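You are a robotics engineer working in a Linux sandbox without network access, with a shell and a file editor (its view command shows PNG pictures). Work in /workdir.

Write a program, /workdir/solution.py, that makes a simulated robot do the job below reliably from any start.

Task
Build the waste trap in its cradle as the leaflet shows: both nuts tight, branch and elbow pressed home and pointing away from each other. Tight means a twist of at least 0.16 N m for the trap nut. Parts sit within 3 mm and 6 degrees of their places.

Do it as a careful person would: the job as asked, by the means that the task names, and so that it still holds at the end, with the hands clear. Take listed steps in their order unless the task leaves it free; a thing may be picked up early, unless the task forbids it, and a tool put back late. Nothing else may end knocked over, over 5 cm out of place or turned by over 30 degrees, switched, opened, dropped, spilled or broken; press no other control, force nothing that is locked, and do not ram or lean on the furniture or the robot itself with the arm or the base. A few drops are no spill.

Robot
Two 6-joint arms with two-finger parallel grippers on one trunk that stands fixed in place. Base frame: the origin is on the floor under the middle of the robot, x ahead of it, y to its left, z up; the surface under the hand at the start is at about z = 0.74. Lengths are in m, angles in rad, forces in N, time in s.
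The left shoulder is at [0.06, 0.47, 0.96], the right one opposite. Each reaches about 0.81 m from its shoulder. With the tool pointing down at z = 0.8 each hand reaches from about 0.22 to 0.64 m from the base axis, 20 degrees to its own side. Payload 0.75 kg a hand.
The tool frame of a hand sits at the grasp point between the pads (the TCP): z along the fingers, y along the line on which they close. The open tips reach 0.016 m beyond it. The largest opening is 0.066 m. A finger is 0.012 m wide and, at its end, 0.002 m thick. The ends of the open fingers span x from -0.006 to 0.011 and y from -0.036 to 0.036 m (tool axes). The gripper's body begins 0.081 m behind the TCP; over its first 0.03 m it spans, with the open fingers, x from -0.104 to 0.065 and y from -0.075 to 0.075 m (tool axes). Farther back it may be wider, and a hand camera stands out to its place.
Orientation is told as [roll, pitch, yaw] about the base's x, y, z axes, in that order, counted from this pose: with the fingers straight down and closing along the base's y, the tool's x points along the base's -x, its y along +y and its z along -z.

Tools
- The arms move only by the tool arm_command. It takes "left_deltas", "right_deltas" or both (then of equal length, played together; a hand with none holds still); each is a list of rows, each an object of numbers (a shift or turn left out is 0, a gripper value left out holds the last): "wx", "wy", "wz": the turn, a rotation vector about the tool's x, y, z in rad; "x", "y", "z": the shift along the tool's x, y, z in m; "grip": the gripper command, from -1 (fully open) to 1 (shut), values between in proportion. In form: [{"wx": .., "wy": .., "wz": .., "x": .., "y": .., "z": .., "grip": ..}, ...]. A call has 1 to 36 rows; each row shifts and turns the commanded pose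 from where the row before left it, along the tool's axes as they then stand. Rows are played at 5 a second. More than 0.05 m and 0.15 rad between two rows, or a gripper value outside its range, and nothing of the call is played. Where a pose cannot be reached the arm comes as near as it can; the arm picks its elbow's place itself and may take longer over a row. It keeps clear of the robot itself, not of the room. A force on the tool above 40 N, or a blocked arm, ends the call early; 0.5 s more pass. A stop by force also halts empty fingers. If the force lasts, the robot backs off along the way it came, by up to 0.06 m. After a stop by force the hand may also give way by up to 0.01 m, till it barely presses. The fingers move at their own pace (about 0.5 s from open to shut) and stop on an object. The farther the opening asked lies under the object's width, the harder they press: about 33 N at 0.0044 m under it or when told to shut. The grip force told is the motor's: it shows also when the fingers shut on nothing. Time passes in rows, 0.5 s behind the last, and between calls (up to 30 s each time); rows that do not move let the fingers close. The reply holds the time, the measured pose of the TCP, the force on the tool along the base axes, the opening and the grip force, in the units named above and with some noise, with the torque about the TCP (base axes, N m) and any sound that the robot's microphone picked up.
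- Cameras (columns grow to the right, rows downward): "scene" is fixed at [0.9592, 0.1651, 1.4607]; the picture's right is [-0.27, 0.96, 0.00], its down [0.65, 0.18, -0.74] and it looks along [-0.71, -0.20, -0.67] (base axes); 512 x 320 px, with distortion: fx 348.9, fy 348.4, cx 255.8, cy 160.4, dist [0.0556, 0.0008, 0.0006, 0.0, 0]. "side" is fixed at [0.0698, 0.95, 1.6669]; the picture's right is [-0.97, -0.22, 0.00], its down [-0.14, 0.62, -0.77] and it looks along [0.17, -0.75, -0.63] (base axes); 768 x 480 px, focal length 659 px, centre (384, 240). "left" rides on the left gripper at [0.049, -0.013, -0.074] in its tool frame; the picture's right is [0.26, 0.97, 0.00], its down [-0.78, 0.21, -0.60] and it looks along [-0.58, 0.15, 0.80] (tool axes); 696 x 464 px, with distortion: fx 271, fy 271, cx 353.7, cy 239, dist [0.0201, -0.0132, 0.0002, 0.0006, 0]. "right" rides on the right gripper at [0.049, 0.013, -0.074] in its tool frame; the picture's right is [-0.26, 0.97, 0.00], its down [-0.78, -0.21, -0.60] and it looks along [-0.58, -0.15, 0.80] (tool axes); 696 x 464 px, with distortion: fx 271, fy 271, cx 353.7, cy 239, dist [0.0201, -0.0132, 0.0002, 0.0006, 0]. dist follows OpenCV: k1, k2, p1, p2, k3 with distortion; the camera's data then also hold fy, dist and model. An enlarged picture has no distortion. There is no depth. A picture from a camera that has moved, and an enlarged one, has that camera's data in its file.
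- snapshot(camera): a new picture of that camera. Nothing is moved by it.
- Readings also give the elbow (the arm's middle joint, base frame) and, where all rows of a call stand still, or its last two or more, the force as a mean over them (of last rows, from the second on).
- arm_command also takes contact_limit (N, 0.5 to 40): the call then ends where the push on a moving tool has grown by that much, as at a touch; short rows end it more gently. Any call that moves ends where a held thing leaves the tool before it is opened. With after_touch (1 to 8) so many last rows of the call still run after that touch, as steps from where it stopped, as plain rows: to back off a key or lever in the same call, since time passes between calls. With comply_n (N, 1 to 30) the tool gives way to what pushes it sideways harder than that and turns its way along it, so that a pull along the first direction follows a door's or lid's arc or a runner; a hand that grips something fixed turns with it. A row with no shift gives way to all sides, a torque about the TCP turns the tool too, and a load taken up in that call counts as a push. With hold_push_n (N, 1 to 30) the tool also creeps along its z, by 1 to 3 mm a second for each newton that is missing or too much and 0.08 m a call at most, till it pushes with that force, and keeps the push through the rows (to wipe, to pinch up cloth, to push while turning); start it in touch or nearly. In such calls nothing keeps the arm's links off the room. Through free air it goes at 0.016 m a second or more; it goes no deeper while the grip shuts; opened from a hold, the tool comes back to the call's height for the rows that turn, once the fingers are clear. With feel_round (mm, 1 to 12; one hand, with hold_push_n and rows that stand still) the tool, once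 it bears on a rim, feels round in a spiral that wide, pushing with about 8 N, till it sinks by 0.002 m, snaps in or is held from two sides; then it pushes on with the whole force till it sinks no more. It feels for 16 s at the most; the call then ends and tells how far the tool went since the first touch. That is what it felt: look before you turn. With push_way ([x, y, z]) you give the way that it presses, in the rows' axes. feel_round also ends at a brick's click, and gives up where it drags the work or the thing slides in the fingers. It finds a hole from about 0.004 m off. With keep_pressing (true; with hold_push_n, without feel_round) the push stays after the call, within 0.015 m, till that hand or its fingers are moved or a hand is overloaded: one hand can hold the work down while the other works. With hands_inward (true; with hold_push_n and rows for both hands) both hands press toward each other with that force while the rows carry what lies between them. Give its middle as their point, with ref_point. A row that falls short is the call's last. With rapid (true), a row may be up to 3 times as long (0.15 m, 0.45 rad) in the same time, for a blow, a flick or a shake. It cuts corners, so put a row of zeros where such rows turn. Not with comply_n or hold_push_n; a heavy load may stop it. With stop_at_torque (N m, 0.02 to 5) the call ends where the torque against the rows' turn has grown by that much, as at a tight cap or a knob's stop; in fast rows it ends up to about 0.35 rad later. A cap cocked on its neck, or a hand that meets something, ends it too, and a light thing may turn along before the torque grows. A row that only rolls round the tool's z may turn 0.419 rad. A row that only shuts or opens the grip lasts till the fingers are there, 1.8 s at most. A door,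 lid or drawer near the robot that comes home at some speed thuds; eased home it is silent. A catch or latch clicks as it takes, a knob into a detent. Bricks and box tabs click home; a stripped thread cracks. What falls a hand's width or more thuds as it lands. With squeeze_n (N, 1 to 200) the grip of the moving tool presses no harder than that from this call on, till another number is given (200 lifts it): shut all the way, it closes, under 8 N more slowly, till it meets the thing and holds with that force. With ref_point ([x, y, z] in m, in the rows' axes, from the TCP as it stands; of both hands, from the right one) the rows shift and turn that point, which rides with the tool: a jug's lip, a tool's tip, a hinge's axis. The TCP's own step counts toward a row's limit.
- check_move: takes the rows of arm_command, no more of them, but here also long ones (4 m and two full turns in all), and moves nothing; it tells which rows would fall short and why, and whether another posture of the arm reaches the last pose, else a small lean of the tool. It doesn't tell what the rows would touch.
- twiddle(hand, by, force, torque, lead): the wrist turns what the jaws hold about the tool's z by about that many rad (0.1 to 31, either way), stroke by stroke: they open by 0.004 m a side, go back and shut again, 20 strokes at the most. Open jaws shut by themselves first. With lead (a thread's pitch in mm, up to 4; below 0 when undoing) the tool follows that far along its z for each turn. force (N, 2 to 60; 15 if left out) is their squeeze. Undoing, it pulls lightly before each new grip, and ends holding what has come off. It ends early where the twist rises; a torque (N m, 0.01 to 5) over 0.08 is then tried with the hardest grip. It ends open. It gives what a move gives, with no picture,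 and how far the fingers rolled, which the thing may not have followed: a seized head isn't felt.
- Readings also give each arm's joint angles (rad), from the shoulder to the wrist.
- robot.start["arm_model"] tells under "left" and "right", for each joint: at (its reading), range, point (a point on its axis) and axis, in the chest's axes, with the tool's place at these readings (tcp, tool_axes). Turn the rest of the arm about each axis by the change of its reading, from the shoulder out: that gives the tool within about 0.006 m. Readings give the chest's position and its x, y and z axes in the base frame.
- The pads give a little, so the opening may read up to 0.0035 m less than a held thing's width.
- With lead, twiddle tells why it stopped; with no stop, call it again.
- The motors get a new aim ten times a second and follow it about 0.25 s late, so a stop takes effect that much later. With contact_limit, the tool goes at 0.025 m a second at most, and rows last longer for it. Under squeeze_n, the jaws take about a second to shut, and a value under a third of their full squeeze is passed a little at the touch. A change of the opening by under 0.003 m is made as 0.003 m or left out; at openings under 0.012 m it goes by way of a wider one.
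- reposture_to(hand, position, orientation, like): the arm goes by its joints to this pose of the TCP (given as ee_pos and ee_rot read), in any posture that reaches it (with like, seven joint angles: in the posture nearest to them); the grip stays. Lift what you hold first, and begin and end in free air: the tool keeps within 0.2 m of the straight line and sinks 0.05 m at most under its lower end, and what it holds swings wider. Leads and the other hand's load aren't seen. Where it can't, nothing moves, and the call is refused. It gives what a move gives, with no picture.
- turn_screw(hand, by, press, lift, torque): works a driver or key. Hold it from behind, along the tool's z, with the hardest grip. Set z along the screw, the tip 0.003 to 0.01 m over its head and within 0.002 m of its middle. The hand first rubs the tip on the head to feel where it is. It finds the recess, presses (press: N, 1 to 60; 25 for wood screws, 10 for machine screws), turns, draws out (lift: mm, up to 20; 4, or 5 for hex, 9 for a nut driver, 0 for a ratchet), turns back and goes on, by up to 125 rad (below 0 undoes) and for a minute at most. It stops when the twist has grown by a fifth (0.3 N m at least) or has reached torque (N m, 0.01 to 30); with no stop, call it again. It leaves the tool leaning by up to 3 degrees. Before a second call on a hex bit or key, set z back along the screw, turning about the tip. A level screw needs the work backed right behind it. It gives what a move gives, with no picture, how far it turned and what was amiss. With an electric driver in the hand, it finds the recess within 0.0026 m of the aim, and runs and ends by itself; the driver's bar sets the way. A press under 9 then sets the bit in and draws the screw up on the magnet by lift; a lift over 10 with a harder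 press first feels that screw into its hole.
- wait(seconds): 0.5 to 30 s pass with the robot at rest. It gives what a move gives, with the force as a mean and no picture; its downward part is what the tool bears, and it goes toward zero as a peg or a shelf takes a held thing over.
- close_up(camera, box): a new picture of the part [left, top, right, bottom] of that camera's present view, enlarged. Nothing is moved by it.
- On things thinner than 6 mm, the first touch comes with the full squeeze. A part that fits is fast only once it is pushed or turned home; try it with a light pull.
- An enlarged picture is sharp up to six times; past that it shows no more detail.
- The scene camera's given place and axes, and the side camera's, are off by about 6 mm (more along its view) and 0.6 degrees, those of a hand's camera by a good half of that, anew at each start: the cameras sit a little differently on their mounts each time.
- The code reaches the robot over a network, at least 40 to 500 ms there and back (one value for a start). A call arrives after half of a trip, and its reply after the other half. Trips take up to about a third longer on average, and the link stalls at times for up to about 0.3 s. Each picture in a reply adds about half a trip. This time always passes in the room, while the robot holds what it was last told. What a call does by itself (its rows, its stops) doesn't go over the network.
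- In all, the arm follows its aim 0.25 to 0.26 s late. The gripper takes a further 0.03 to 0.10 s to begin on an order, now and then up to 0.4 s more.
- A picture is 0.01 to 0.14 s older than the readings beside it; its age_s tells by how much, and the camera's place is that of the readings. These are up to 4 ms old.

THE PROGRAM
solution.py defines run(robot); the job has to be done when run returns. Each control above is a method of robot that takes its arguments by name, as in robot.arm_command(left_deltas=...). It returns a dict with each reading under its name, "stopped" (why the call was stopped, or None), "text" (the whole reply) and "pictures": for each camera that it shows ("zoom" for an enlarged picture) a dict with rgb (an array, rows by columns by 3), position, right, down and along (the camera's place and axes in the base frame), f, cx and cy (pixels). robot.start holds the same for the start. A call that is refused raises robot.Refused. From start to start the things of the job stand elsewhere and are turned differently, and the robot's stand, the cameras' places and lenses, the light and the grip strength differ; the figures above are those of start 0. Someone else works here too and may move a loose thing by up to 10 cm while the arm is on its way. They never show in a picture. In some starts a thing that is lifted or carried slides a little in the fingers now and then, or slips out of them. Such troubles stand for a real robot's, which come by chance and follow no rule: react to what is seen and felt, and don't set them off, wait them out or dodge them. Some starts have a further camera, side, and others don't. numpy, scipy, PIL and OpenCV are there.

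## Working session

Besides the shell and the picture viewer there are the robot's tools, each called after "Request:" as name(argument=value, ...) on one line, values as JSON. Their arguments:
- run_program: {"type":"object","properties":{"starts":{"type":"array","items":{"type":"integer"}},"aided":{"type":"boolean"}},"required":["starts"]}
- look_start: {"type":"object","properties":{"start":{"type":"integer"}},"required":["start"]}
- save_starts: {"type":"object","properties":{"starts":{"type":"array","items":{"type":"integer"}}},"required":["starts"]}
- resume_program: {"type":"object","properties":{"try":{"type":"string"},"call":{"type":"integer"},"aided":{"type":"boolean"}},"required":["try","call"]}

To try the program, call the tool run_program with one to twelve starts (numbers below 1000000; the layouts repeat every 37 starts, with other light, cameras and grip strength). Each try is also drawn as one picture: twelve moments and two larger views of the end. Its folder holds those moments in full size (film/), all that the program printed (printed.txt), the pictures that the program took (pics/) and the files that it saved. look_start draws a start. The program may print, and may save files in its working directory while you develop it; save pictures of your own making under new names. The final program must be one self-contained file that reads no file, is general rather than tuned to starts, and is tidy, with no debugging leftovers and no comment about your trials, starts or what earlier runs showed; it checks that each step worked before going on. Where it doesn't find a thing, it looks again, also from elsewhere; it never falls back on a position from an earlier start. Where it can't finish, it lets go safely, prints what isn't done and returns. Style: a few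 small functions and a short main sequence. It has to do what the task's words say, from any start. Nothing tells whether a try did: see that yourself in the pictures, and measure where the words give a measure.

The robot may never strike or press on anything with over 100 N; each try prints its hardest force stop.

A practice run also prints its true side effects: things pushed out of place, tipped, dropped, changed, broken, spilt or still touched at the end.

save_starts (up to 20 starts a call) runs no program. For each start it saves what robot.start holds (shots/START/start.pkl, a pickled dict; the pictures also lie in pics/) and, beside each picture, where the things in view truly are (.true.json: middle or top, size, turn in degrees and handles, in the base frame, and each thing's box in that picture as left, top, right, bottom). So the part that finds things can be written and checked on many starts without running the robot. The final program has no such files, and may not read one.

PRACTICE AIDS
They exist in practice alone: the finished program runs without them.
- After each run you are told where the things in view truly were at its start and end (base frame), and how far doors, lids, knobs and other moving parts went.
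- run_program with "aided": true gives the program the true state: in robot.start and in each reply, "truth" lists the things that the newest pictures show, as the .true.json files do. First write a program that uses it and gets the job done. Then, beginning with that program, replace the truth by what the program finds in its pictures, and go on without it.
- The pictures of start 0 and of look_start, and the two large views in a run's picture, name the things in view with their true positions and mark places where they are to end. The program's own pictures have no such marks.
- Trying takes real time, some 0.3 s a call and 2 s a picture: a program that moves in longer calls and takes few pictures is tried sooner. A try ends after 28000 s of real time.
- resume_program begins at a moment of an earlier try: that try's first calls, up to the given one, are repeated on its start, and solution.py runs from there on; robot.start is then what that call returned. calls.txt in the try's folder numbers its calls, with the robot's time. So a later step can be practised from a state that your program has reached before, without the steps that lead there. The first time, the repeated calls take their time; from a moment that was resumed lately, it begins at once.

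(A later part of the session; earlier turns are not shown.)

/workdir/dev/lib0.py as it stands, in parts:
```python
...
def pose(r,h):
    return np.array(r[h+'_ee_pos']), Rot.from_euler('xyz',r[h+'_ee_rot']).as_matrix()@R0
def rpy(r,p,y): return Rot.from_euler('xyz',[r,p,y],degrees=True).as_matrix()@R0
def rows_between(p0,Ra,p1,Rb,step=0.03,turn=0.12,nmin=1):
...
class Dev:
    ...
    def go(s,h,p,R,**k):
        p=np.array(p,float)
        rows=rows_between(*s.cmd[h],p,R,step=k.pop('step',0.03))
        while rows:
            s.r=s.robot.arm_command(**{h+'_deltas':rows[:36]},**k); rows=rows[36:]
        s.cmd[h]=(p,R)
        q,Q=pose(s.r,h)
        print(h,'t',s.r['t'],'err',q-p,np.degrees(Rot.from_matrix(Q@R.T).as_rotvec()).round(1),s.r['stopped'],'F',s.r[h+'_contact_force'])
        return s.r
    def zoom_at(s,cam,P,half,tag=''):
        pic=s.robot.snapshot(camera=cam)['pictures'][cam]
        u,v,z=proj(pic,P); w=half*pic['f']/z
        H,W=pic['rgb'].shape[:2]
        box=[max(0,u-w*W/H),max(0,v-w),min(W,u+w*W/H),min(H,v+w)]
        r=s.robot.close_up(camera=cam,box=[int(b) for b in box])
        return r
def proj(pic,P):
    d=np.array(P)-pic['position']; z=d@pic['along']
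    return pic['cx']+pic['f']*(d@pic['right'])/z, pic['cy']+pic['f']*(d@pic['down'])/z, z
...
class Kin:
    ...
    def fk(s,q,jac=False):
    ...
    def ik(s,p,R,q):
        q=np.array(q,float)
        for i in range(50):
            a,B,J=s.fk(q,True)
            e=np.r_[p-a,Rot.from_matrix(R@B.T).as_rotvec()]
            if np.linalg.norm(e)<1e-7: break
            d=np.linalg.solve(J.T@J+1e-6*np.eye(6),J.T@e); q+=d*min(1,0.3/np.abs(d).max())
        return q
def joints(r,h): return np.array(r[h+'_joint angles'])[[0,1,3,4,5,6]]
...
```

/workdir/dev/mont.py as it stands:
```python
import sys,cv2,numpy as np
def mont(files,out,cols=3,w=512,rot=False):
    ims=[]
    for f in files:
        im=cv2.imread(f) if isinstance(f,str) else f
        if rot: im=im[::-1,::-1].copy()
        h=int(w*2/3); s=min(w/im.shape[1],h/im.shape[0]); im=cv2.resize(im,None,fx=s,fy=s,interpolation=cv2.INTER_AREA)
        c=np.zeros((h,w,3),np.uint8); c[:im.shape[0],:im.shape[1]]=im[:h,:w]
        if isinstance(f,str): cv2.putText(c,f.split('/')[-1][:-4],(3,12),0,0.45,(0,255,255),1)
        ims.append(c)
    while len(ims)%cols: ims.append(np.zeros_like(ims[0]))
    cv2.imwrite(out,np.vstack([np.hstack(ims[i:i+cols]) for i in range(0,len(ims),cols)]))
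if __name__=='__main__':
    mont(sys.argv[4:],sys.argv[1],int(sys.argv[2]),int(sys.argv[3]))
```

Request:
run_program(starts=[0])

```text
start 0: the program ran to its end; ended at 97 s after 91 calls; force stops 0; side effects: none; picture: runs/007_start0/film.png
truly, at the start (base frame, m): long pipe middle [0.421, 0.192, 0.81], turned -56.0 degrees; sealing washer middle [0.29, 0.15, 0.771], turned -90.0 degrees; short pipe middle [0.231, -0.214, 0.794], turned 109.0 degrees; sealing washer middle [0.29, -0.15, 0.771], turned -90.0 degrees; trap nut middle [0.261, 0.258, 0.769], turned 30.0 degrees; appliance branch middle [0.224, 0.03, 0.777], turned 43.0 degrees; trap nut middle [0.488, -0.234, 0.769], turned -174.0 degrees; outlet elbow middle [0.327, -0.232, 0.782], turned 158.0 degrees; trap bend middle [0.4, 0.0, 0.811], turned -90.0 degrees; waste trap board middle [0.36, 0.0, 0.782], turned -90.0 degrees; leaflet middle [0.686, -0.085, 0.873], turned -96.0 degrees
truly, at the end (base frame, m): long pipe middle [0.421, 0.192, 0.81], turned -56.0 degrees; sealing washer middle [0.29, 0.15, 0.771], turned -90.0 degrees; short pipe middle [0.231, -0.214, 0.794], turned 109.0 degrees; sealing washer middle [0.29, -0.15, 0.771], turned -90.0 degrees; trap nut middle [0.261, 0.258, 0.769], turned 30.0 degrees; appliance branch middle [0.224, 0.03, 0.777], turned 43.0 degrees; trap nut middle [0.488, -0.234, 0.769], turned -174.0 degrees; outlet elbow middle [0.327, -0.232, 0.782], turned 158.0 degrees; trap bend middle [0.4, 0.0, 0.811], turned -90.0 degrees; waste trap board middle [0.36, 0.0, 0.782], turned -90.0 degrees; leaflet middle [0.686, -0.085, 0.873], turned -96.0 degrees
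 None F [9.3, 6.3, -1.5]
right t 64.5 err [-0.0016 -0.0008 -0.0035] [-0.1  0.5  0.2] None F [4.4, 4.1, -1.7]
right t 65.3 err [-0.0023 -0.0017 -0.0033] [-0.2  0.4  0.2] None F [-3.1, -1.4, -4.3]
right t 66.0 err [-0.0026 -0.0012 -0.0017] [0.1 0.2 0.3] None F [-4.4, -2.7, -3.2]
right t 66.8 err [-0.0028 -0.002  -0.0006] [0.2 0.2 0.2] None F [-6.7, -4.2, 0.3]
right t 67.5 err [-0.0031 -0.0011  0.0008] [0.4 0.  0.2] None F [-7.9, -5.9, 0.1]
right t 68.3 err [-0.0009 -0.001   0.0009] [0.4 0.  0.2] None F [-2.0, -3.4, 0.1]
right t 69.0 err [ 0.0007 -0.0006  0.0007] [0.4 0.  0.2] None F [2.9, 2.1, 0.6]
right t 69.8 err [0.0018 0.0003 0.0008] [0.4 0.  0.2] None F [6.0, 3.7, 2.0]
right t 70.5 err [ 0.0012  0.0009 -0.0007] [0.3 0.1 0.2] None F [6.5, 5.2, -1.0]
right t 71.3 err [ 0.0008  0.0002 -0.0025] [0.  0.4 0.2] None F [7.7, 6.2, -0.6]
right t 72.0 err [-0.0003 -0.0007 -0.0026] [0.  0.4 0.2] None F [3.8, 2.9, -1.8]
right t 72.8 err [-0.001  -0.0018 -0.0024] [-0.   0.4  0.3] None F [-1.5, -4.5, -2.6]
right t 73.5 err [-0.0016 -0.0028 -0.0022] [0.  0.3 0.1] None F [-1.5, -3.9, -2.2]
right t 74.3 err [-0.002  -0.0022 -0.0011] [0.2 0.2 0.2] None F [-3.3, -5.3, -3.0]
right t 75.0 err [-0.0017 -0.0018  0.0008] [ 0.4 -0.   0.2] None F [-4.6, -6.4, -1.5]
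right t 75.8 err [-0.0013 -0.0001  0.0009] [ 0.4 -0.2  0.2] None F [-1.3, -0.6, 0.4]
right t 76.5 err [-0.0001  0.001   0.0009] [ 0.4 -0.2  0.2] None F [2.6, 4.5, 1.0]
right t 77.3 err [0.0006 0.0015 0.0003] [ 0.3 -0.1  0.2] None F [5.6, 5.4, 0.5]
right t 78.0 err [ 0.0004  0.0011 -0.0011] [0.1 0.1 0.2] None F [5.4, 7.1, -1.3]
right t 78.8 err [ 0.0004  0.0008 -0.0025] [0.  0.3 0.3] None F [7.5, 7.2, -1.5]
right t 79.5 err [ 0.      0.0002 -0.0036] [0.  0.3 0.3] None F [6.7, 5.5, -5.1]
right t 80.3 err [-0.0008 -0.0005 -0.0054] [-0.2  0.5  0.3] None F [3.2, 4.0, -6.3]
right t 81.0 err [-0.0022 -0.0016 -0.0059] [-0.3  0.7  0.3] None F [1.1, 1.7, -8.7]
right t 81.8 err [-0.0022 -0.0018 -0.0062] [-0.4  0.7  0.3] None F [-0.2, 0.9, -7.9]
right t 82.5 err [-0.0027 -0.0021 -0.0066] [-0.4  0.7  0.3] None F [1.7, 0.8, -8.7]
right t 83.3 err [-0.0024 -0.0019 -0.0039] [-0.3  0.6  0.2] None F [3.4, 3.2, -4.1]
right t 84.0 err [-0.0011 -0.001  -0.0015] [-0.   0.4  0.3] None F [2.2, 3.9, 0.2]
right t 84.8 err [-0.0004  0.0003  0.0011] [ 0.2 -0.   0.2] None F [3.1, 3.1, 2.0]
right t 85.5 err [0.0007 0.0007 0.0033] [ 0.6 -0.3  0.3] None F [3.5, 3.3, 3.9]
right t 86.3 err [0.0007 0.0008 0.0047] [ 0.7 -0.5  0.2] None F [1.6, 2.0, 4.8]
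```

```bash
cd /workdir; cat > dev/an1.py <<'E'
import sys; sys.path.insert(0,'dev')
from lib0 import *
m,log=pickle.load(open('runs/007_start0/log.pkl','rb'))
K=Kin(m['right'])
prev=None
for i,(p,R,r) in enumerate(log[:45]):
    q=joints(r,'right'); a,B,J=K.fk(q,True); pm,Rm=pose(r,'right')
    qc=K.ik(p,R,q); qm=K.ik(pm,Rm,q)
    tau=J.T@np.r_[r['right_contact_force'],r['right_moment']]
    if prev is not None: print(i,'fk',((a-pm)*1000).round(1),'dqc',((qc-prev)*1000).round(0).astype(int),'e',((q-qc)*1000).round(0).astype(int),'tau',tau.round(1))
    prev=qc
E
python3 dev/an1.py
```

```text
1 fk [ 0.4 -0.5 -0.5] dqc [ -37   54  -35   53   75 -134] e [  1 -12   9  -6  -2   7] tau [ 0.6  1.   4.3  0.   2.4 -0. ]
2 fk [0.1 0.2 0.8] dqc [ 30 -28  -5   0 -85 198] e [ -6  17   3   3  13 -15] tau [ 0.   2.4  2.6 -0.1  1.2 -0.1]
3 fk [-0.6  0.3 -0.6] dqc [ -63  -20  -34    6  158 -165] e [-1 27 13  8 -9 -5] tau [-0.2  3.8  2.4 -0.1  0.3  0. ]
4 fk [-0. -0. -0.] dqc [  83   20   95  -72 -131   94] e [-2  5  4 -2  3  2] tau [-0.3 -0.8 -2.9 -0.  -1.4  0. ]
5 fk [-0.8 -0.2 -0.3] dqc [ -66  -70  -23  166   -3 -135] e [  8  26  12 -16   1  16] tau [ 0.2  3.2  2.  -0.1  0.5 -0. ]
6 fk [-0.3 -0.4  0. ] dqc [  25   60   51 -117 -103  129] e [  0 -13  -5   7   5  -3] tau [-1.1 -2.7 -2.4 -0.1 -0.7  0.1]
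7 fk [-0.6  0.2 -0. ] dqc [  63   25 -197  -82  223   97] e [  1 -12  14   2  -9  -4] tau [-0.9  0.6  4.  -0.1  2.5  0. ]
8 fk [-0.4  0.2  0.2] dqc [ -63  -75  250  102 -276 -167] e [  4  26 -10  -6  12   3] tau [ 0.3  0.9 -3.5  0.  -2.2 -0. ]
9 fk [ 0.5 -0.3 -0.6] dqc [  92   58 -211 -111  301  249] e [ -3 -16  19   0 -12  -3] tau [-0.   1.1  4.5  0.2  2.6  0. ]
10 fk [-0.  -0.  -0.1] dqc [ -56 -103  265  -28 -296  -29] e [  4  26 -12   2  15   0] tau [ 0.4  0.7 -3.7  0.1 -2.3  0. ]
11 fk [0.1 0.3 0.1] dqc [ -22   47  -20   95    4 -189] e [  5 -14  13  -8  -4  12] tau [ 0.1  0.4  3.4 -0.   2.1 -0. ]
12 fk [-0.   0.  -0.8] dqc [  63   96 -233  -26  230   36] e [ -2 -14  19  -1 -15   1] tau [-0.2  1.   4.1  0.   2.4  0. ]
13 fk [-0.1 -0.2 -0.2] dqc [-50 -64  99  14 -97  17] e [  3  32 -12  -2  10  -6] tau [ 0.7  0.8 -4.   0.  -2.6 -0.1]
14 fk [0.2 0.2 0.7] dqc [-4  4 -6  3  2 -5] e [ 2 26 -3  0  4 -1] tau [ 0.9  2.2 -0.5  0.1 -0.9 -0.1]
15 fk [ 0.4 -0.5  0.3] dqc [-3  4 -6  3  2 -5] e [ 1 22  3  0  1  1] tau [ 0.1  2.2  0.3 -0.  -0.3 -0. ]
16 fk [-0.1  0.3  0.4] dqc [-3  4 -6  3  2 -5] e [ 1 18  7  1 -1  0] tau [ 0.4  3.1  3.2  0.   1.1 -0. ]
17 fk [-0.4  0.4 -0.3] dqc [-3  4 -6  3  2 -5] e [ 1 14  9  2 -3 -2] tau [ 0.6  2.8  3.3  0.   1.2 -0.1]
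18 fk [-0.4  0.4  0.2] dqc [-3  4 -6  3  2 -5] e [ 1 10 10  1 -4 -1] tau [ 0.4  2.8  3.3 -0.   1.2 -0. ]
19 fk [0.1 0.4 0.2] dqc [ 3 -4  6 -3 -2  5] e [-4 14  2  6 -1 -9] tau [-0.4  1.3  1.2 -0.   0.3  0. ]
20 fk [0.2 0.3 0.5] dqc [ 3 -4  6 -3 -2  5] e [-5 17 -4  6  1 -8] tau [-0.7  0.3 -2.  -0.1 -1.4  0. ]
21 fk [ 0.7 -0.3  0.4] dqc [ 3 -4  6 -3 -2  5] e [-6 21 -4  5  1 -8] tau [-0.6 -0.8 -4.3 -0.1 -2.4  0. ]
22 fk [-0.2  0.2 -0.2] dqc [ 3 -4  6 -3 -2  5] e [-3 25 -3  5  3 -6] tau [-0.5  0.4 -3.7 -0.  -2.3  0. ]
23 fk [0.3 0.  0.3] dqc [ 4 -4  6 -3 -2  5] e [-4 27  0  5  1 -8] tau [-0.3  0.3 -4.3 -0.  -2.6  0. ]
24 fk [ 0.3 -0.3  0.2] dqc [ 3  5 -8 -2  3  4] e [-4 20 10  4 -2 -6] tau [-0.9  2.5  0.3 -0.2 -0.4  0. ]
25 fk [ 0.1 -0.1  0. ] dqc [ 3  5 -8 -2  3  4] e [ -7  15  13   6  -5 -10] tau [-0.2  3.3  3.2 -0.   1.  -0. ]
26 fk [-0.1 -0.2 -0. ] dqc [ 3  5 -8 -2  3  4] e [-3 10 14  4 -6 -8] tau [-0.2  2.9  3.3 -0.   1.2  0. ]
27 fk [-0.1 -0.2 -0.5] dqc [ 3  5 -8 -2  3  4] e [-3  5 12  5 -4 -6] tau [-0.2  2.   3.3  0.   1.4  0. ]
28 fk [-0.4  0.  -0.3] dqc [ 3  5 -8 -2  3  4] e [-2  0 11  3 -3 -5] tau [-0.3  2.4  4.4  0.   2.   0. ]
29 fk [-0.5 -0.1 -0.5] dqc [-3 -5  8  2 -3 -4] e [ 1  5  3  1  0 -1] tau [-0.3  0.9  0.5 -0.1 -0.1 -0. ]
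30 fk [-0.2  0.2  0.4] dqc [-3 -5  8  2 -3 -4] e [ 2 10 -2  1  3  1] tau [ 0.  -1.  -3.5 -0.1 -1.8 -0.1]
31 fk [ 0.3 -0.5 -0.1] dqc [-3 -5  8  2 -3 -4] e [ 2 15 -3 -1  4  3] tau [ 0.8 -0.4 -3.3  0.1 -1.8 -0. ]
32 fk [-0.6 -0.1 -0.4] dqc [-3 -5  8  2 -3 -4] e [ 2 20 -1  0  2 -1] tau [ 0.  -0.1 -3.4 -0.1 -2.  -0. ]
33 fk [-0.1 -0.  -0.2] dqc [-3 -5  8  2 -3 -4] e [ 3 25 -2  0  3  1] tau [-0.1  0.3 -3.8 -0.1 -2.3 -0. ]
34 fk [-0.1 -0.8 -0. ] dqc [ 0 -2 -4  0  6  0] e [ 1 25  3  0 -3 -1] tau [ 0.2  1.8 -0.9  0.  -1.3 -0. ]
35 fk [ 0.4 -0.1  0.2] dqc [ 0 -2 -4  0  6  0] e [ 1 27  5  0 -4 -1] tau [-0.1  2.5 -0.1 -0.1 -0.9 -0. ]
36 fk [-0.  -0.1  0.2] dqc [ 0 -2 -4  0  6  0] e [ 1 28  9  0 -8 -1] tau [ 0.1  2.7  0.6 -0.  -0.5 -0.1]
37 fk [-0.  -0.1  0.5] dqc [ 0 -2 -4  0  6  0] e [ 1 26 13  0 -6 -1] tau [ 0.1  3.7  2.4 -0.1  0.3 -0.1]
38 fk [-0.  -0.1 -0.2] dqc [ 0 -2 -4  0  6  0] e [ 1 27 12  0 -5 -1] tau [ 0.1  4.2  2.8 -0.1  0.4 -0.1]
39 fk [-0.1 -0.2 -0.6] dqc [ 0  2  4  0 -6  0] e [ 1 23  8  0  1 -1] tau [ 0.4  2.5  1.4  0.1  0.3 -0. ]
40 fk [ 0.2  0.2 -0.1] dqc [ 0  2  4  0 -6  0] e [ 1 21  2  0  4 -1] tau [-0.2  1.6 -0.  -0.1 -0.2 -0. ]
41 fk [-0.4  0.1 -0.3] dqc [ 0  2  4  0 -6  0] e [ 1 19 -2  2  5 -1] tau [ 0.7  0.9 -1.1  0.1 -0.8 -0. ]
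42 fk [-0.2  0.4 -0.3] dqc [ 0  2  4  0 -6  0] e [ 1 17 -6  2  4 -1] tau [ 0.2 -0.9 -3.1 -0.  -1.5 -0. ]
43 fk [-0.4  0.1  0.2] dqc [ 0  2  4  0 -6  0] e [ 1 13 -7  2  6 -1] tau [ 0.2 -0.9 -3.3  0.  -1.7 -0. ]
44 fk [-0.4  0.4  0.6] dqc [0 0 0 0 0 0] e [ 1 11 -4  2  5 -1] tau [-0.5 -0.9 -2.1 -0.1 -1.  -0. ]
```

```bash
cd /workdir; python3 dev/mont.py pics/a.png 4 400 $(for i in 2 3 6 9 10 12 16 23 25 28 31 34 36 13 24 32; do echo shots/$i/pics/000_$( [ $((i%2)) = 0 ] && echo left || echo right).png; done)
```

```text
(no output)
```

View /workdir/pics/a.png

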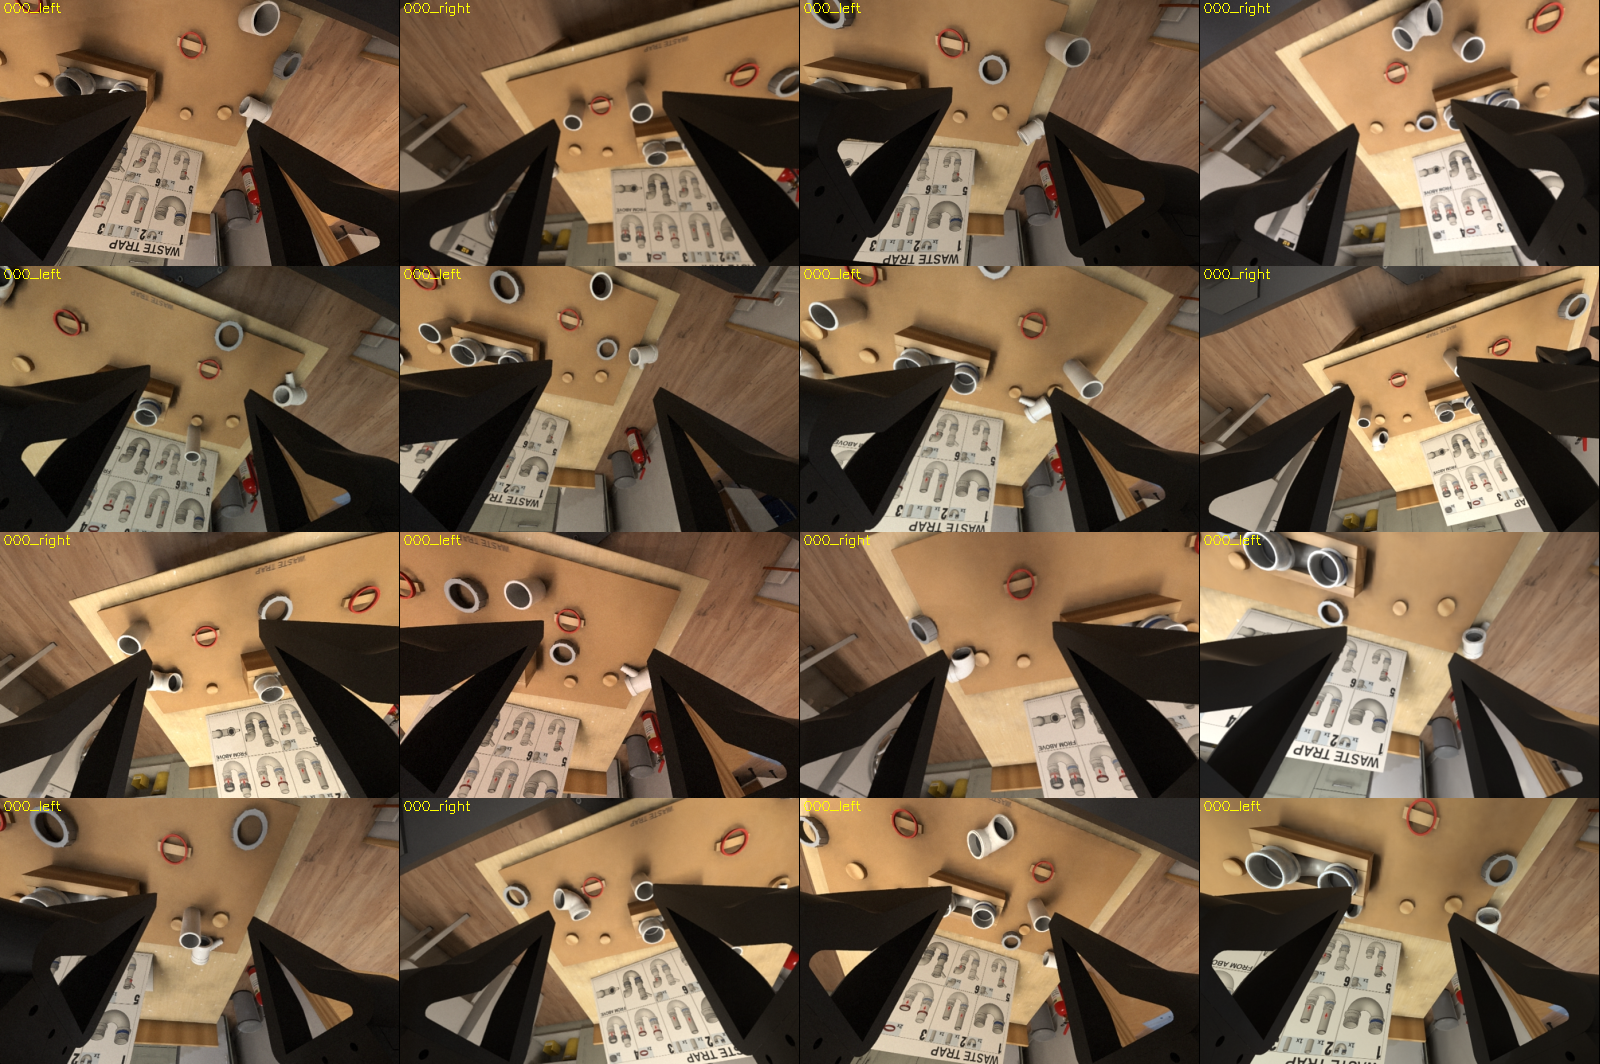

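```bash
cd /workdir
cat > dev/vis0.py <<'E'
import numpy as np, cv2, json
from scipy.spatial.transform import Rotation as Rot
MM=1e-3
def unit(v): 
    v=np.asarray(v,float); return v/np.linalg.norm(v,axis=-1,keepdims=True)
def frame(R=np.eye(3),p=(0,0,0)):
    T=np.eye(4);T[:3,:3]=R;T[:3,3]=p;return T
def inv(T): return frame(T[:3,:3].T,-T[:3,:3].T@T[:3,3])
def apply(T,P): return np.asarray(P)@T[:3,:3].T+T[:3,3]
def rot(v): return cv2.Rodrigues(np.asarray(v,float))[0]
def basis(z):
    z=unit(z); x=unit(np.cross([0,1.,0] if abs(z[1])<.9 else [1.,0,0],z)); return np.c_[x,np.cross(z,x),z]
class Shape:
    def __init__(s,lathes,grid=True):
        P,Tn,N,ID=[],[],[],[]; C=[]; s.lathes=lathes
        for li,(prof,o,a,crease) in enumerate(lathes):
            prof=np.array(prof,float)*MM; B=basis(a); o=np.array(o,float)*MM
            seg=np.roll(prof,-1,0)-prof; nrm=unit(seg[:,::-1]*[1,-1])
            for i,(r,h) in enumerate(prof):
                a0,a1=nrm[i-1],nrm[i]
                if crease and r>0 and a0[0]*a1[1]-a0[1]*a1[0]>0.45:
                    t=np.linspace(0,2*np.pi,int(r*2*np.pi/0.002),endpoint=False); e=np.c_[np.cos(t),np.sin(t),0*t]@B.T; n=unit(a0+a1)
                    P.append(o+h*B[:,2]+r*e);Tn.append(np.cross(B[:,2],e));N.append(n[0]*e+n[1]*B[:,2]); ID+= [li*100+i]*len(t)
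                L=np.linalg.norm(seg[i])
                if a1[0]>0.8 and L>0.0018:
                    k=max(1,int(L/0.002))
                    for f in (np.arange(k)+.5)/k:
                        q=prof[i]+f*seg[i]; C.append(np.r_[o+q[1]*B[:,2],B[:,2],q[0],a1,li*100+50+i])
        s.P,s.T,s.N,s.ID=np.vstack(P),np.vstack(Tn),np.vstack(N),np.array(ID); s.C=np.array(C)
        ext=np.vstack([s.P,s.C[:,:3]+s.C[:,6:7],s.C[:,:3]-s.C[:,6:7]])
        s.lo=ext.min(0)-0.003; s.hi=ext.max(0)+0.003
        if grid:
            G=np.stack(np.meshgrid(*[np.arange(l,h,MM) for l,h in zip(s.lo,s.hi)],indexing='ij'),-1).astype(np.float32)/MM
            s.solid=np.zeros(G.shape[:3],bool)
            for prof,o,a,_ in lathes:
                m=np.zeros((1100,300),np.uint8); cv2.fillPoly(m,[np.round((np.array(prof)+[0,100])*4).astype(np.int32)],1)
                d=G-np.float32(o); h=d@np.float32(unit(a)); r=np.sqrt(np.maximum((d*d).sum(-1)-h*h,0))
                s.solid|=m[np.clip(np.rint((h+100)*4).astype(int),0,1099),np.clip(np.rint(r*4).astype(int),0,299)]>0
            s.solid[[0,-1]]=0;s.solid[:,[0,-1]]=0;s.solid[:,:,[0,-1]]=0
    def edges(s,eye):
        c,a,r,nr,nh=s.C[:,:3],s.C[:,3:6],s.C[:,6],s.C[:,7],s.C[:,8]
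        d=eye-c; h=(d*a).sum(1); u=d-h[:,None]*a; L=np.linalg.norm(u,axis=1)+1e-9; u/=L[:,None]
        cs=(r*nr-h*nh)/(nr*L); ok=np.abs(cs)<0.97; sn=np.sqrt(np.maximum(1-cs*cs,0))
        P,T,N,ID=[s.P],[s.T],[s.N],[s.ID]
        for sg in(1,-1):
            e=cs[:,None]*u+sg*sn[:,None]*np.cross(a,u)
            P.append((c+r[:,None]*e)[ok]);T.append((nr[:,None]*a-nh[:,None]*e)[ok]);N.append((nr[:,None]*e+nh[:,None]*a)[ok]);ID.append(s.C[ok,9].astype(int))
        return np.vstack(P),np.vstack(T),np.vstack(N),np.concatenate(ID)
    def hides(s,P,eye):
        d=unit(eye-P); mid=(s.lo+s.hi)/2; rad=np.linalg.norm(s.hi-mid)
        t=np.maximum(((mid-P)*d).sum(1)-rad,0)[:,None]+np.arange(0,2*rad,0.0015)
        idx=np.rint((P[:,None]+t[...,None]*d[:,None]-s.lo)/MM).astype(int)
        idx=np.clip(idx,0,np.array(s.solid.shape)-1)
        return s.solid[idx[...,0],idx[...,1],idx[...,2]].any(1)
class View:
    def __init__(s,pic):
        s.rgb=pic['rgb']; s.f=pic['f']; s.c=np.array([pic['cx'],pic['cy']],float)-0.5
        s.T=frame(Rot.from_matrix(np.c_[pic['right'],pic['down'],pic['along']]).as_matrix(),pic['position'])
        L=np.log(cv2.GaussianBlur(s.rgb.astype(np.float32),(0,0),1.2)+20)
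        F=np.dstack([L.mean(2),2*(L[...,2]-L[...,0]),2*(L[...,1]-L[...,0])])
        g=cv2.Sobel(F,-1,1,0)/8+1j*cv2.Sobel(F,-1,0,1)/8
        Z=(g*g).sum(2); s.Z=cv2.GaussianBlur(np.dstack([Z.real,Z.imag]).astype(np.float32),(0,0),0.8)
    def project(s,P):
        Q=apply(inv(s.T),P); return s.f*Q[...,:2]/Q[...,2:]+s.c
    def ray(s,uv): return unit(s.T[:3,:3]@np.r_[(np.array(uv)-s.c)/s.f,1])
def load(path):
    p=json.load(open(path[:-4]+'.json')); p['rgb']=cv2.imread(path)[...,::-1].copy(); return p
def visible(shape,T,view,others=()):
    eye=apply(inv(T),view.T[:3,3]); P,Tn,N,ID=shape.edges(eye)
    ok=~shape.hides(P+0.0011*N,eye)
    for sh,To in others:
        X=inv(To)@T; ok&=~sh.hides(apply(X,P+0.0011*N),apply(X,eye))
    uv=view.project(apply(T,P)); H,W=view.rgb.shape[:2]
    ok&=(uv>3).all(1)&(uv<[W-4,H-4]).all(1)
    return P[ok],Tn[ok],ID[ok]
def search(view,Pw,Tw,sig):
    uv=view.project(Pw); t=unit(view.project(Pw+1e-4*Tw)-uv); n=t[:,::-1]*[1,-1]
    o=np.linspace(-3*sig,3*sig,max(13,int(6*sig)|1)); S=(uv[:,None]+o[None,:,None]*n[:,None]).astype(np.float32)
    Z=cv2.remap(view.Z,S[...,0],S[...,1],cv2.INTER_LINEAR)
    g=np.sqrt(np.maximum(Z[...,0]*(n[:,0]**2-n[:,1]**2)[:,None]+Z[...,1]*(2*n[:,0]*n[:,1])[:,None],0))
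    a,b,c=g[:,:-2],g[:,1:-1],g[:,2:]
    peak=(b>=a)&(b>c); pos=o[1:-1]+(o[1]-o[0])*0.5*(a-c)/np.minimum(a-2*b+c,-1e-9)
    w=np.where(peak,b*b/(b*b+0.015**2)*np.exp(-0.5*(np.where(peak,pos,0)/sig)**2),0); pos=np.where(peak,pos,0)
    k=w.argmax(1); i=np.arange(len(k))
    return uv,n,pos[i,k],w[i,k]
def fit(view,shape,T,sigs=(12,8,5,3,2,1.5),prior=(0.02,0.3),others=(),its=3):
    T0=T.copy(); mid=(shape.lo+shape.hi)/2; W=np.diag(1/np.r_[[prior[0]]*3,[prior[1]]*3]**2)
    for sig in sigs:
        P,Tn,ID=visible(shape,T,view,others)
        for _ in range(its):
            Pw=apply(T,P); uv,n,d,w=search(view,Pw,Tn@T[:3,:3].T,sig)
            Q=apply(inv(view.T),Pw); g=np.c_[n,-(n*Q[:,:2]).sum(1)/Q[:,2]]*(view.f/Q[:,2:])@view.T[:3,:3].T
            c=apply(T,mid); J=np.c_[g,np.cross(Pw-c,g)]; ww=w/(sig*sig*4)
            e=np.r_[apply(T0,mid)-c,Rot.from_matrix(T0[:3,:3]@T[:3,:3].T).as_rotvec()]
            x=np.linalg.solve((J.T*ww)@J+W,(J.T*ww)@d+W@e)
            R=rot(x[3:]); T=frame(R,c+x[:3]-R@c)@T
    return T,w.mean()
def draw(view,items,scale=1,others=()):
    im=cv2.resize(view.rgb[...,::-1].copy(),None,fx=scale,fy=scale,interpolation=cv2.INTER_CUBIC)
    for sh,T in items:
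        P,Tn,ID=visible(sh,T,view,others)
        for u in (view.project(apply(T,P))+.5)*scale-.5: cv2.circle(im,tuple(np.rint(u*16).astype(int)),12,(0,255,0),-1,cv2.LINE_AA,4)
    return im
E
cat dev/lib0.py > solution.py; cat >> solution.py <<'E'
def run(robot):
    D=Dev(robot)
    def look(h,P,dist,tilt,yaw,half):
        # put P in the free upper-middle of the picture
        R=rpy(0,-tilt,yaw); cam=np.array([0.049,0.013 if h=='right' else -0.013,-0.074])
        d=np.array([-np.sin(0.33),0,np.cos(0.33)])
        p=np.array(P)-R@(cam+dist*d)
        D.go(h,p,R); D.zoom_at(h,P,half)
    D.go('left',[0.27,0.35,1.07],rpy(0,0,0))
    for t,y in((0,0),(30,0),(40,45),(-15,60),(30,80)): look('right',[0.327,-0.232,0.782],0.2,t,y,0.055)
    for t,y in((0,0),(40,20)): look('right',[0.488,-0.234,0.769],0.19,t,y,0.045)
    for t,y in((0,0),(35,45)): look('right',[0.231,-0.214,0.8],0.2,t,y,0.055)
    for t,y in((10,20),(30,0),(45,45)): look('right',[0.4,0,0.85],0.2,t,y,0.07)
    D.go('right',[0.3,-0.35,1.05],rpy(0,0,0))
    for t,y in((0,0),(30,-60),(40,-90),(-15,-60),(20,-130)): look('left',[0.224,0.03,0.777],0.2,t,y,0.06)
    for t,y in((0,0),(40,-50)): look('left',[0.29,0.15,0.771],0.19,t,y,0.04)
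    for t,y in((0,0),(35,-45)): look('left',[0.421,0.192,0.83],0.21,t,y,0.07)
    D.go('left',[0.35,0.2,1.05],rpy(0,0,0))
    D.zoom_at('scene',[0.35,0.2,1.1],0.12); D.zoom_at('side',[0.35,0.2,1.1],0.12)
    D.go('left',[0.35,0.2,1.05],rpy(0,-20,90))
    D.zoom_at('scene',[0.35,0.2,1.1],0.12); D.zoom_at('side',[0.35,0.2,1.1],0.12)
E
sed -i "s/^        print(h,'t'/        0 and print(h,'t'/" solution.py
```

```text
(no output)
```

Request:
run_program(starts=[0], aided=true)

```text
start 0: the program crashed; ended at 24 s after 31 calls; force stops 0; side effects: none; picture: runs/008_start0/film.png
truly, at the start (base frame, m): long pipe middle [0.421, 0.192, 0.81], turned -56.0 degrees; sealing washer middle [0.29, 0.15, 0.771], turned -90.0 degrees; short pipe middle [0.231, -0.214, 0.794], turned 109.0 degrees; sealing washer middle [0.29, -0.15, 0.771], turned -90.0 degrees; trap nut middle [0.261, 0.258, 0.769], turned 30.0 degrees; appliance branch middle [0.224, 0.03, 0.777], turned 43.0 degrees; trap nut middle [0.488, -0.234, 0.769], turned -174.0 degrees; outlet elbow middle [0.327, -0.232, 0.782], turned 158.0 degrees; trap bend middle [0.4, 0.0, 0.811], turned -90.0 degrees; waste trap board middle [0.36, 0.0, 0.782], turned -90.0 degrees; leaflet middle [0.686, -0.085, 0.873], turned -96.0 degrees
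truly, at the end (base frame, m): long pipe middle [0.421, 0.192, 0.81], turned -56.0 degrees; sealing washer middle [0.29, 0.15, 0.771], turned -90.0 degrees; short pipe middle [0.231, -0.214, 0.794], turned 109.0 degrees; sealing washer middle [0.29, -0.15, 0.771], turned -90.0 degrees; trap nut middle [0.261, 0.258, 0.769], turned 30.0 degrees; appliance branch middle [0.224, 0.03, 0.777], turned 43.0 degrees; trap nut middle [0.488, -0.234, 0.769], turned -174.0 degrees; outlet elbow middle [0.327, -0.232, 0.782], turned 158.0 degrees; trap bend middle [0.4, 0.0, 0.811], turned -90.0 degrees; leaflet middle [0.686, -0.085, 0.873], turned -96.0 degrees; waste trap board middle [0.36, 0.0, 0.782], turned -90.0 degrees
Traceback (most recent call last):
  File "solution.py", line 80, in run
    for t,y in((10,20),(30,0),(45,45)): look('right',[0.4,0,0.85],0.2,t,y,0.07)
                                        ~~~~^^^^^^^^^^^^^^^^^^^^^^^^^^^^^^^^^^^
  File "solution.py", line 75, in look
    D.go(h,p,R); D.zoom_at(h,P,half)
                 ~~~~~~~~~^^^^^^^^^^
  File "solution.py", line 34, in zoom_at
    r=s.robot.close_up(camera=cam,box=[int(b) for b in box])
Refused: -236 is not a number from 0 to 464
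```

```bash
cd /workdir; cat runs/008_start0/calls.txt | tail -12; python3 dev/mont.py pics/a.png 4 400 runs/008_start0/pics/*zoom.png $(ls runs/008_start0/pics/*right.png | tail -2)
```

```text
19 14.0 s close_up
20 16.0 s arm_command
21 16.1 s snapshot
22 16.1 s close_up
23 18.5 s arm_command
24 18.6 s snapshot
25 18.7 s close_up
26 21.1 s arm_command
27 21.1 s snapshot
28 21.2 s close_up
29 24.0 s arm_command
30 24.1 s snapshot
```

View /workdir/pics/a.png

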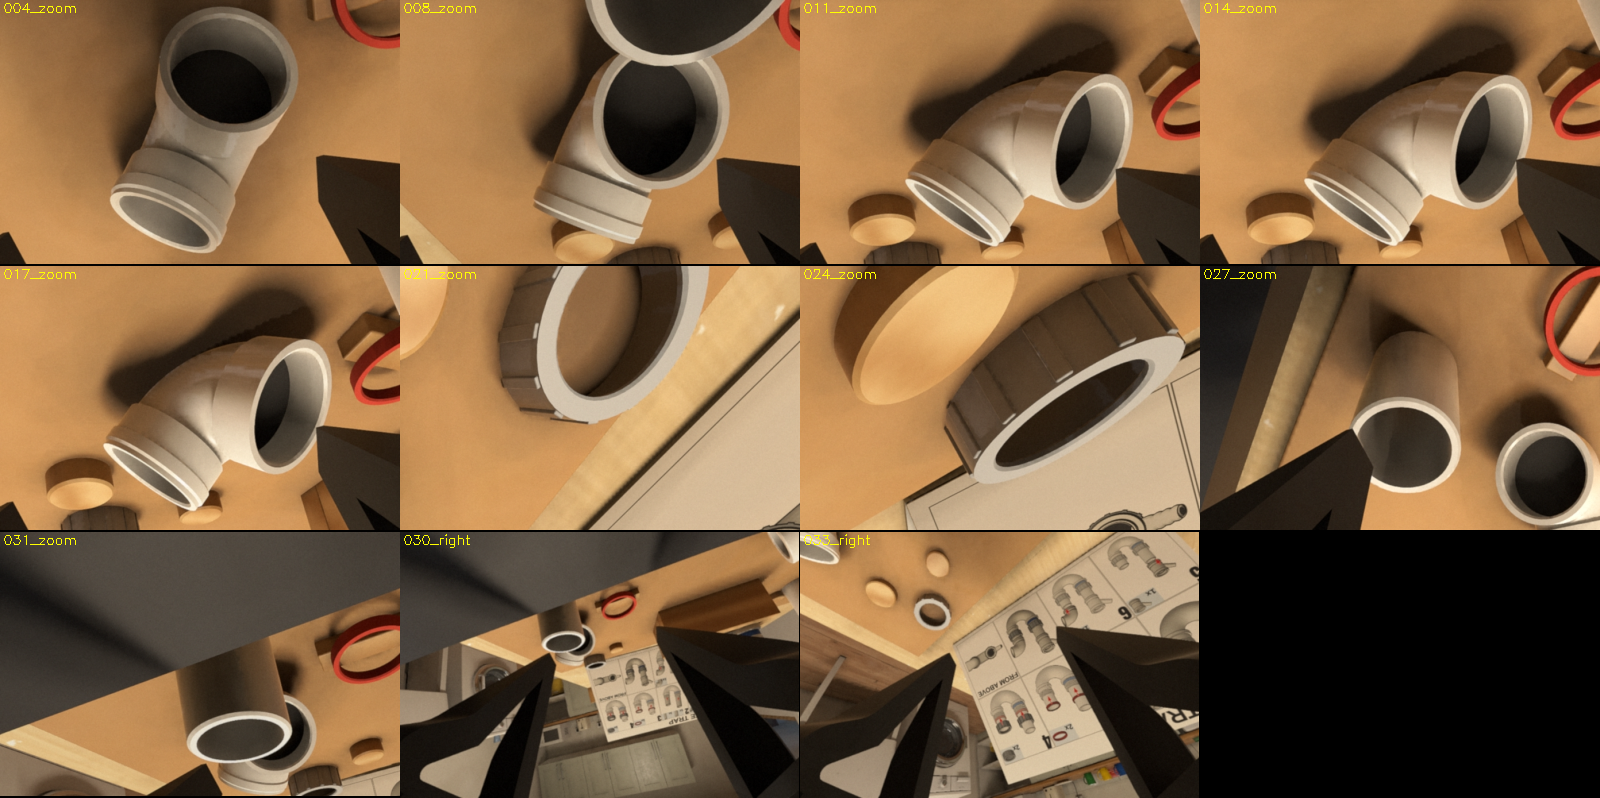

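```bash
cd /workdir; cat dev/lib0.py > solution.py; cat >> solution.py <<'E'
def run(robot):
    D=Dev(robot); f=open('log.txt','w')
    def rep(tag,r):
        t=[l for l in r['text'].split('\n') if not any(l.startswith(k) for k in('left','chest','right_el','right_finger','right_mom'))]
        print('##',tag,'| stopped:',r['stopped'],'|',' | '.join(t),file=f)
    D.go('left',[0.27,0.35,1.07],rpy(0,0,0))
    rows=rows_between(*D.cmd['right'],np.array([0.6,0.1,1.0]),rpy(0,0,0))
    r=robot.check_move(right_deltas=rows); rep('check',r); print(list(r),file=f)
    r=D.go('right',[0.6,0.1,1.0],rpy(0,0,0)); rep('short',r); print(list(r),file=f)
    r=robot.arm_command(right_deltas=[{}]*3); rep('still',r)
    r=robot.reposture_to(hand='right',position=[0.38,-0.14,0.9],orientation=[0,0,0.5],like=r['right_joint angles']); rep('repos',r)
    D.cmd['right']=(np.array([0.38,-0.14,0.9]),rpy(0,0,np.degrees(0.5)))
    r=robot.arm_command(right_deltas=[{}]*3); rep('still',r)
    r=robot.reposture_to(hand='right',position=[0.38,-0.14,0.9],orientation=[0,0,0.5],like=r['right_joint angles']); rep('repos same',r)
    r=D.go('right',[0.38,-0.14,0.81],rpy(0,0,np.degrees(0.5))); rep('down',r)
    r=robot.arm_command(right_deltas=[{'z':0.005}]*16,contact_limit=10); rep('touch',r)
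    r=robot.arm_command(right_deltas=[{}]*3); rep('still',r)
    r=robot.arm_command(right_deltas=[{'z':-0.01}]*5); rep('up50',r)
    r=robot.arm_command(right_deltas=[{'z':0.005}]*4); rep('down20',r)
    r=robot.arm_command(right_deltas=[{}]*30,hold_push_n=10); rep('push',r)
    r=robot.arm_command(right_deltas=[{}]*10,hold_push_n=25); rep('push',r)
    r=robot.arm_command(right_deltas=[{}]*3); rep('still',r)
    r=robot.arm_command(right_deltas=[{'z':-0.01}]*5); rep('up50',r)
    r=robot.arm_command(right_deltas=[{'z':0.005}]*4); rep('down20',r)
    r=robot.arm_command(right_deltas=[{'z':0.003}]*30); rep('ram',r)
    r=robot.arm_command(right_deltas=[{}]*3); rep('still',r)
    r=robot.arm_command(right_deltas=[{'z':-0.01}]*5); rep('up50',r)
    f.close()
E
sed -i "s/^        print(h,'t'/        0 and print(h,'t'/" solution.py
```

```text
(no output)
```

Request:
run_program(starts=[0], aided=true)

```text
start 0: the program ran to its end; ended at 36 s after 20 calls; force stops 1, the hardest at 44 N; side effects: none; picture: runs/009_start0/film.png
truly, at the start (base frame, m): long pipe middle [0.421, 0.192, 0.81], turned -56.0 degrees; sealing washer middle [0.29, 0.15, 0.771], turned -90.0 degrees; short pipe middle [0.231, -0.214, 0.794], turned 109.0 degrees; sealing washer middle [0.29, -0.15, 0.771], turned -90.0 degrees; trap nut middle [0.261, 0.258, 0.769], turned 30.0 degrees; appliance branch middle [0.224, 0.03, 0.777], turned 43.0 degrees; trap nut middle [0.488, -0.234, 0.769], turned -174.0 degrees; outlet elbow middle [0.327, -0.232, 0.782], turned 158.0 degrees; trap bend middle [0.4, 0.0, 0.811], turned -90.0 degrees; waste trap board middle [0.36, 0.0, 0.782], turned -90.0 degrees; leaflet middle [0.686, -0.085, 0.873], turned -96.0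 degrees
truly, at the end (base frame, m): long pipe middle [0.421, 0.192, 0.81], turned -56.0 degrees; sealing washer middle [0.29, 0.15, 0.771], turned -90.0 degrees; short pipe middle [0.231, -0.214, 0.794], turned 109.0 degrees; sealing washer middle [0.29, -0.15, 0.771], turned -90.0 degrees; trap nut middle [0.261, 0.258, 0.769], turned 30.0 degrees; appliance branch middle [0.224, 0.03, 0.777], turned 43.0 degrees; trap nut middle [0.488, -0.234, 0.769], turned -174.0 degrees; outlet elbow middle [0.327, -0.232, 0.782], turned 158.0 degrees; trap bend middle [0.4, 0.0, 0.811], turned -90.0 degrees; waste trap board middle [0.36, 0.0, 0.782], turned -90.0 degrees; leaflet middle [0.686, -0.085, 0.873], turned -96.0 degrees
```

```bash
cd /workdir; cat $(ls -d runs/* | tail -1)/log.txt | sed 's/right_//g; s/right joints allow.*\]//'
```

```text
## check | stopped: None | right hand would fall short: row 5, 6, 7, 8, 9, 10, 11, 12, 13 (row 5: the arm is stretched; short by 0.026 m and 0.0 rad; no clear posture reaches the last pose from here)
['stopped', 'text', 'right hand would fall short', 'truth', 'pictures']
## short | stopped: None | t: 4.1 | ee_pos: [0.4104, -0.066, 1.0436] | ee_rot: [-0.004, 0.002, 0.002] | contact_force: [-3.5, -2.7, -0.6] | joint angles: [0.857, 0.876, 0.0, 0.22, -0.002, 2.049, 0.853] | right hand out of reach, approached as far as the arm can: row 5 (row 5: the arm is stretched; short by 0.025 m and 0.0 rad) | 
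['stopped', 'text', 't', 'left_ee_pos', 'left_ee_rot', 'left_contact_force', 'left_moment', 'left_finger_gap', 'left_finger_force', 'left_joint angles', 'left_elbow', 'ee_pos', 'ee_rot', 'contact_force', 'moment', 'finger_gap', 'finger_force', 'joint angles', 'elbow', 'right hand out of reach, approached as far as the arm can', "
## still | stopped: None | t: 5.2 | ee_pos: [0.4106, -0.0659, 1.0441] | ee_rot: [-0.002, 0.0, 0.002] | contact_force: [-2.4, -2.0, 1.0] | mean force: [-2.94, -2.46, 1.19] | joint angles: [0.857, 0.878, 0.0, 0.215, -0.002, 2.051, 0.853] | 
## repos | stopped: None | t: 7.4 | ee_pos: [0.3774, -0.1415, 0.881] | ee_rot: [-0.014, 0.045, 0.501] | contact_force: [11.1, 12.4, -2.0] | joint angles: [0.803, 0.478, 0.0, 1.499, 0.002, 1.213, 0.3]
## still | stopped: None | t: 8.6 | ee_pos: [0.3772, -0.1417, 0.881] | ee_rot: [-0.014, 0.045, 0.501] | contact_force: [11.2, 11.4, -2.2] | mean force: [11.33, 12.27, -1.94] | joint angles: [0.801, 0.476, 0.0, 1.501, 0.002, 1.211, 0.3] | 
## repos same | stopped: None | t: 9.3 | ee_pos: [0.3772, -0.1418, 0.881] | ee_rot: [-0.014, 0.045, 0.501] | contact_force: [10.6, 11.5, -1.5] | joint angles: [0.801, 0.476, 0.0, 1.501, 0.002, 1.211, 0.3]
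## down | stopped: None | t: 10.5 | ee_pos: [0.3777, -0.1413, 0.8083] | ee_rot: [-0.002, 0.01, 0.501] | contact_force: [1.5, 1.4, 4.5] | joint angles: [0.801, 0.574, 0.0, 1.604, 0.002, 0.974, 0.298] | 
## touch | stopped: stopped in row 9 (right hand): the force on the tool changed by as much as was asked; the commanded pose now lies on the row's line, as far along as the tool got | t: 12.8 | ee_pos: [0.3794, -0.1431, 0.7747] | ee_rot: [-0.004, 0.014, 0.503] | contact_force: [2.9, 1.0, -1.7] | joint angles: [0.796, 0.644, 0.0, 1.613, 0.002, 0.901, 0.293] |  | stopped in row 9 (right hand): the force on the tool changed by as much as was asked; the commanded pose now lies on the row's line, as far along as the tool got
## still | stopped: None | t: 13.9 | ee_pos: [0.3769, -0.1445, 0.7749] | ee_rot: [-0.007, 0.026, 0.499] | contact_force: [-2.7, -3.8, -1.1] | mean force: [-0.03, -1.0, -1.3] | joint angles: [0.798, 0.644, 0.0, 1.613, 0.002, 0.915, 0.297] | 
## up50 | stopped: None | t: 15.5 | ee_pos: [0.3739, -0.1459, 0.8146] | ee_rot: [-0.016, 0.051, 0.499] | contact_force: [-0.5, -1.2, -7.6] | joint angles: [0.801, 0.571, 0.0, 1.588, 0.002, 1.037, 0.3] | 
## down20 | stopped: None | t: 16.8 | ee_pos: [0.3796, -0.1397, 0.8148] | ee_rot: [-0.002, 0.011, 0.501] | contact_force: [1.7, 1.1, 4.6] | joint angles: [0.801, 0.569, 0.0, 1.588, 0.002, 0.995, 0.298] | 
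## push | stopped: None | t: 23.4 | ee_pos: [0.3818, -0.1427, 0.7745] | ee_rot: [-0.003, 0.006, 0.501] | contact_force: [1.0, -1.4, 13.5] | mean force: [0.75, -1.61, 11.57] | joint angles: [0.794, 0.646, 0.0, 1.609, -0.002, 0.894, 0.293] | 
## push | stopped: None | t: 25.9 | ee_pos: [0.3821, -0.1425, 0.7744] | ee_rot: [-0.005, 0.002, 0.499] | contact_force: [-5.7, -8.7, 26.8] | mean force: [-6.05, -8.26, 28.09] | joint angles: [0.796, 0.644, 0.0, 1.611, -0.005, 0.89, 0.298] | 
## still | stopped: None | t: 27.1 | ee_pos: [0.3821, -0.1425, 0.7744] | ee_rot: [-0.005, 0.002, 0.499] | contact_force: [-5.6, -9.0, 26.3] | mean force: [-6.29, -8.65, 26.56] | joint angles: [0.796, 0.644, 0.0, 1.611, -0.005, 0.89, 0.298] | 
## up50 | stopped: None | t: 28.6 | ee_pos: [0.3741, -0.1486, 0.7915] | ee_rot: [-0.014, 0.049, 0.497] | contact_force: [-0.3, -0.5, -7.0] | joint angles: [0.796, 0.609, 0.0, 1.611, 0.002, 0.974, 0.297] | 
## down20 | stopped: None | t: 30.0 | ee_pos: [0.3788, -0.1429, 0.7907] | ee_rot: [-0.003, 0.014, 0.499] | contact_force: [-3.0, -3.5, 3.8] | joint angles: [0.798, 0.609, 0.0, 1.609, 0.002, 0.937, 0.297] | 
## ram | stopped: stopped in row 14 (right hand): the force on the tool passed its limit at 44 N (the readings are from after the stop); the commanded pose is now the measured one | t: 33.3 | ee_pos: [0.3811, -0.1431, 0.7745] | ee_rot: [-0.005, 0.006, 0.497] | contact_force: [-5.2, -5.4, -0.6] | joint angles: [0.796, 0.642, 0.0, 1.614, -0.005, 0.892, 0.3] |  | stops so far: 1, the hardest at 44 N | stopped in row 14 (right hand): the force on the tool passed its limit at 44 N (the readings are from after the stop); the commanded pose is now the measured one
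## still | stopped: None | t: 34.5 | ee_pos: [0.3811, -0.1431, 0.7745] | ee_rot: [-0.005, 0.006, 0.497] | contact_force: [-2.6, -3.2, 0.5] | mean force: [-2.58, -3.39, 0.54] | joint angles: [0.796, 0.642, 0.0, 1.613, -0.005, 0.892, 0.3] |  | stops so far: 1, the hardest at 44 N
## up50 | stopped: None | t: 36.0 | ee_pos: [0.378, -0.1465, 0.811] | ee_rot: [-0.012, 0.028, 0.496] | contact_force: [-0.7, -0.3, -7.8] | joint angles: [0.796, 0.571, 0.0, 1.6, -0.003, 1.002, 0.3] |  | stops so far: 1, the hardest at 44 N
```

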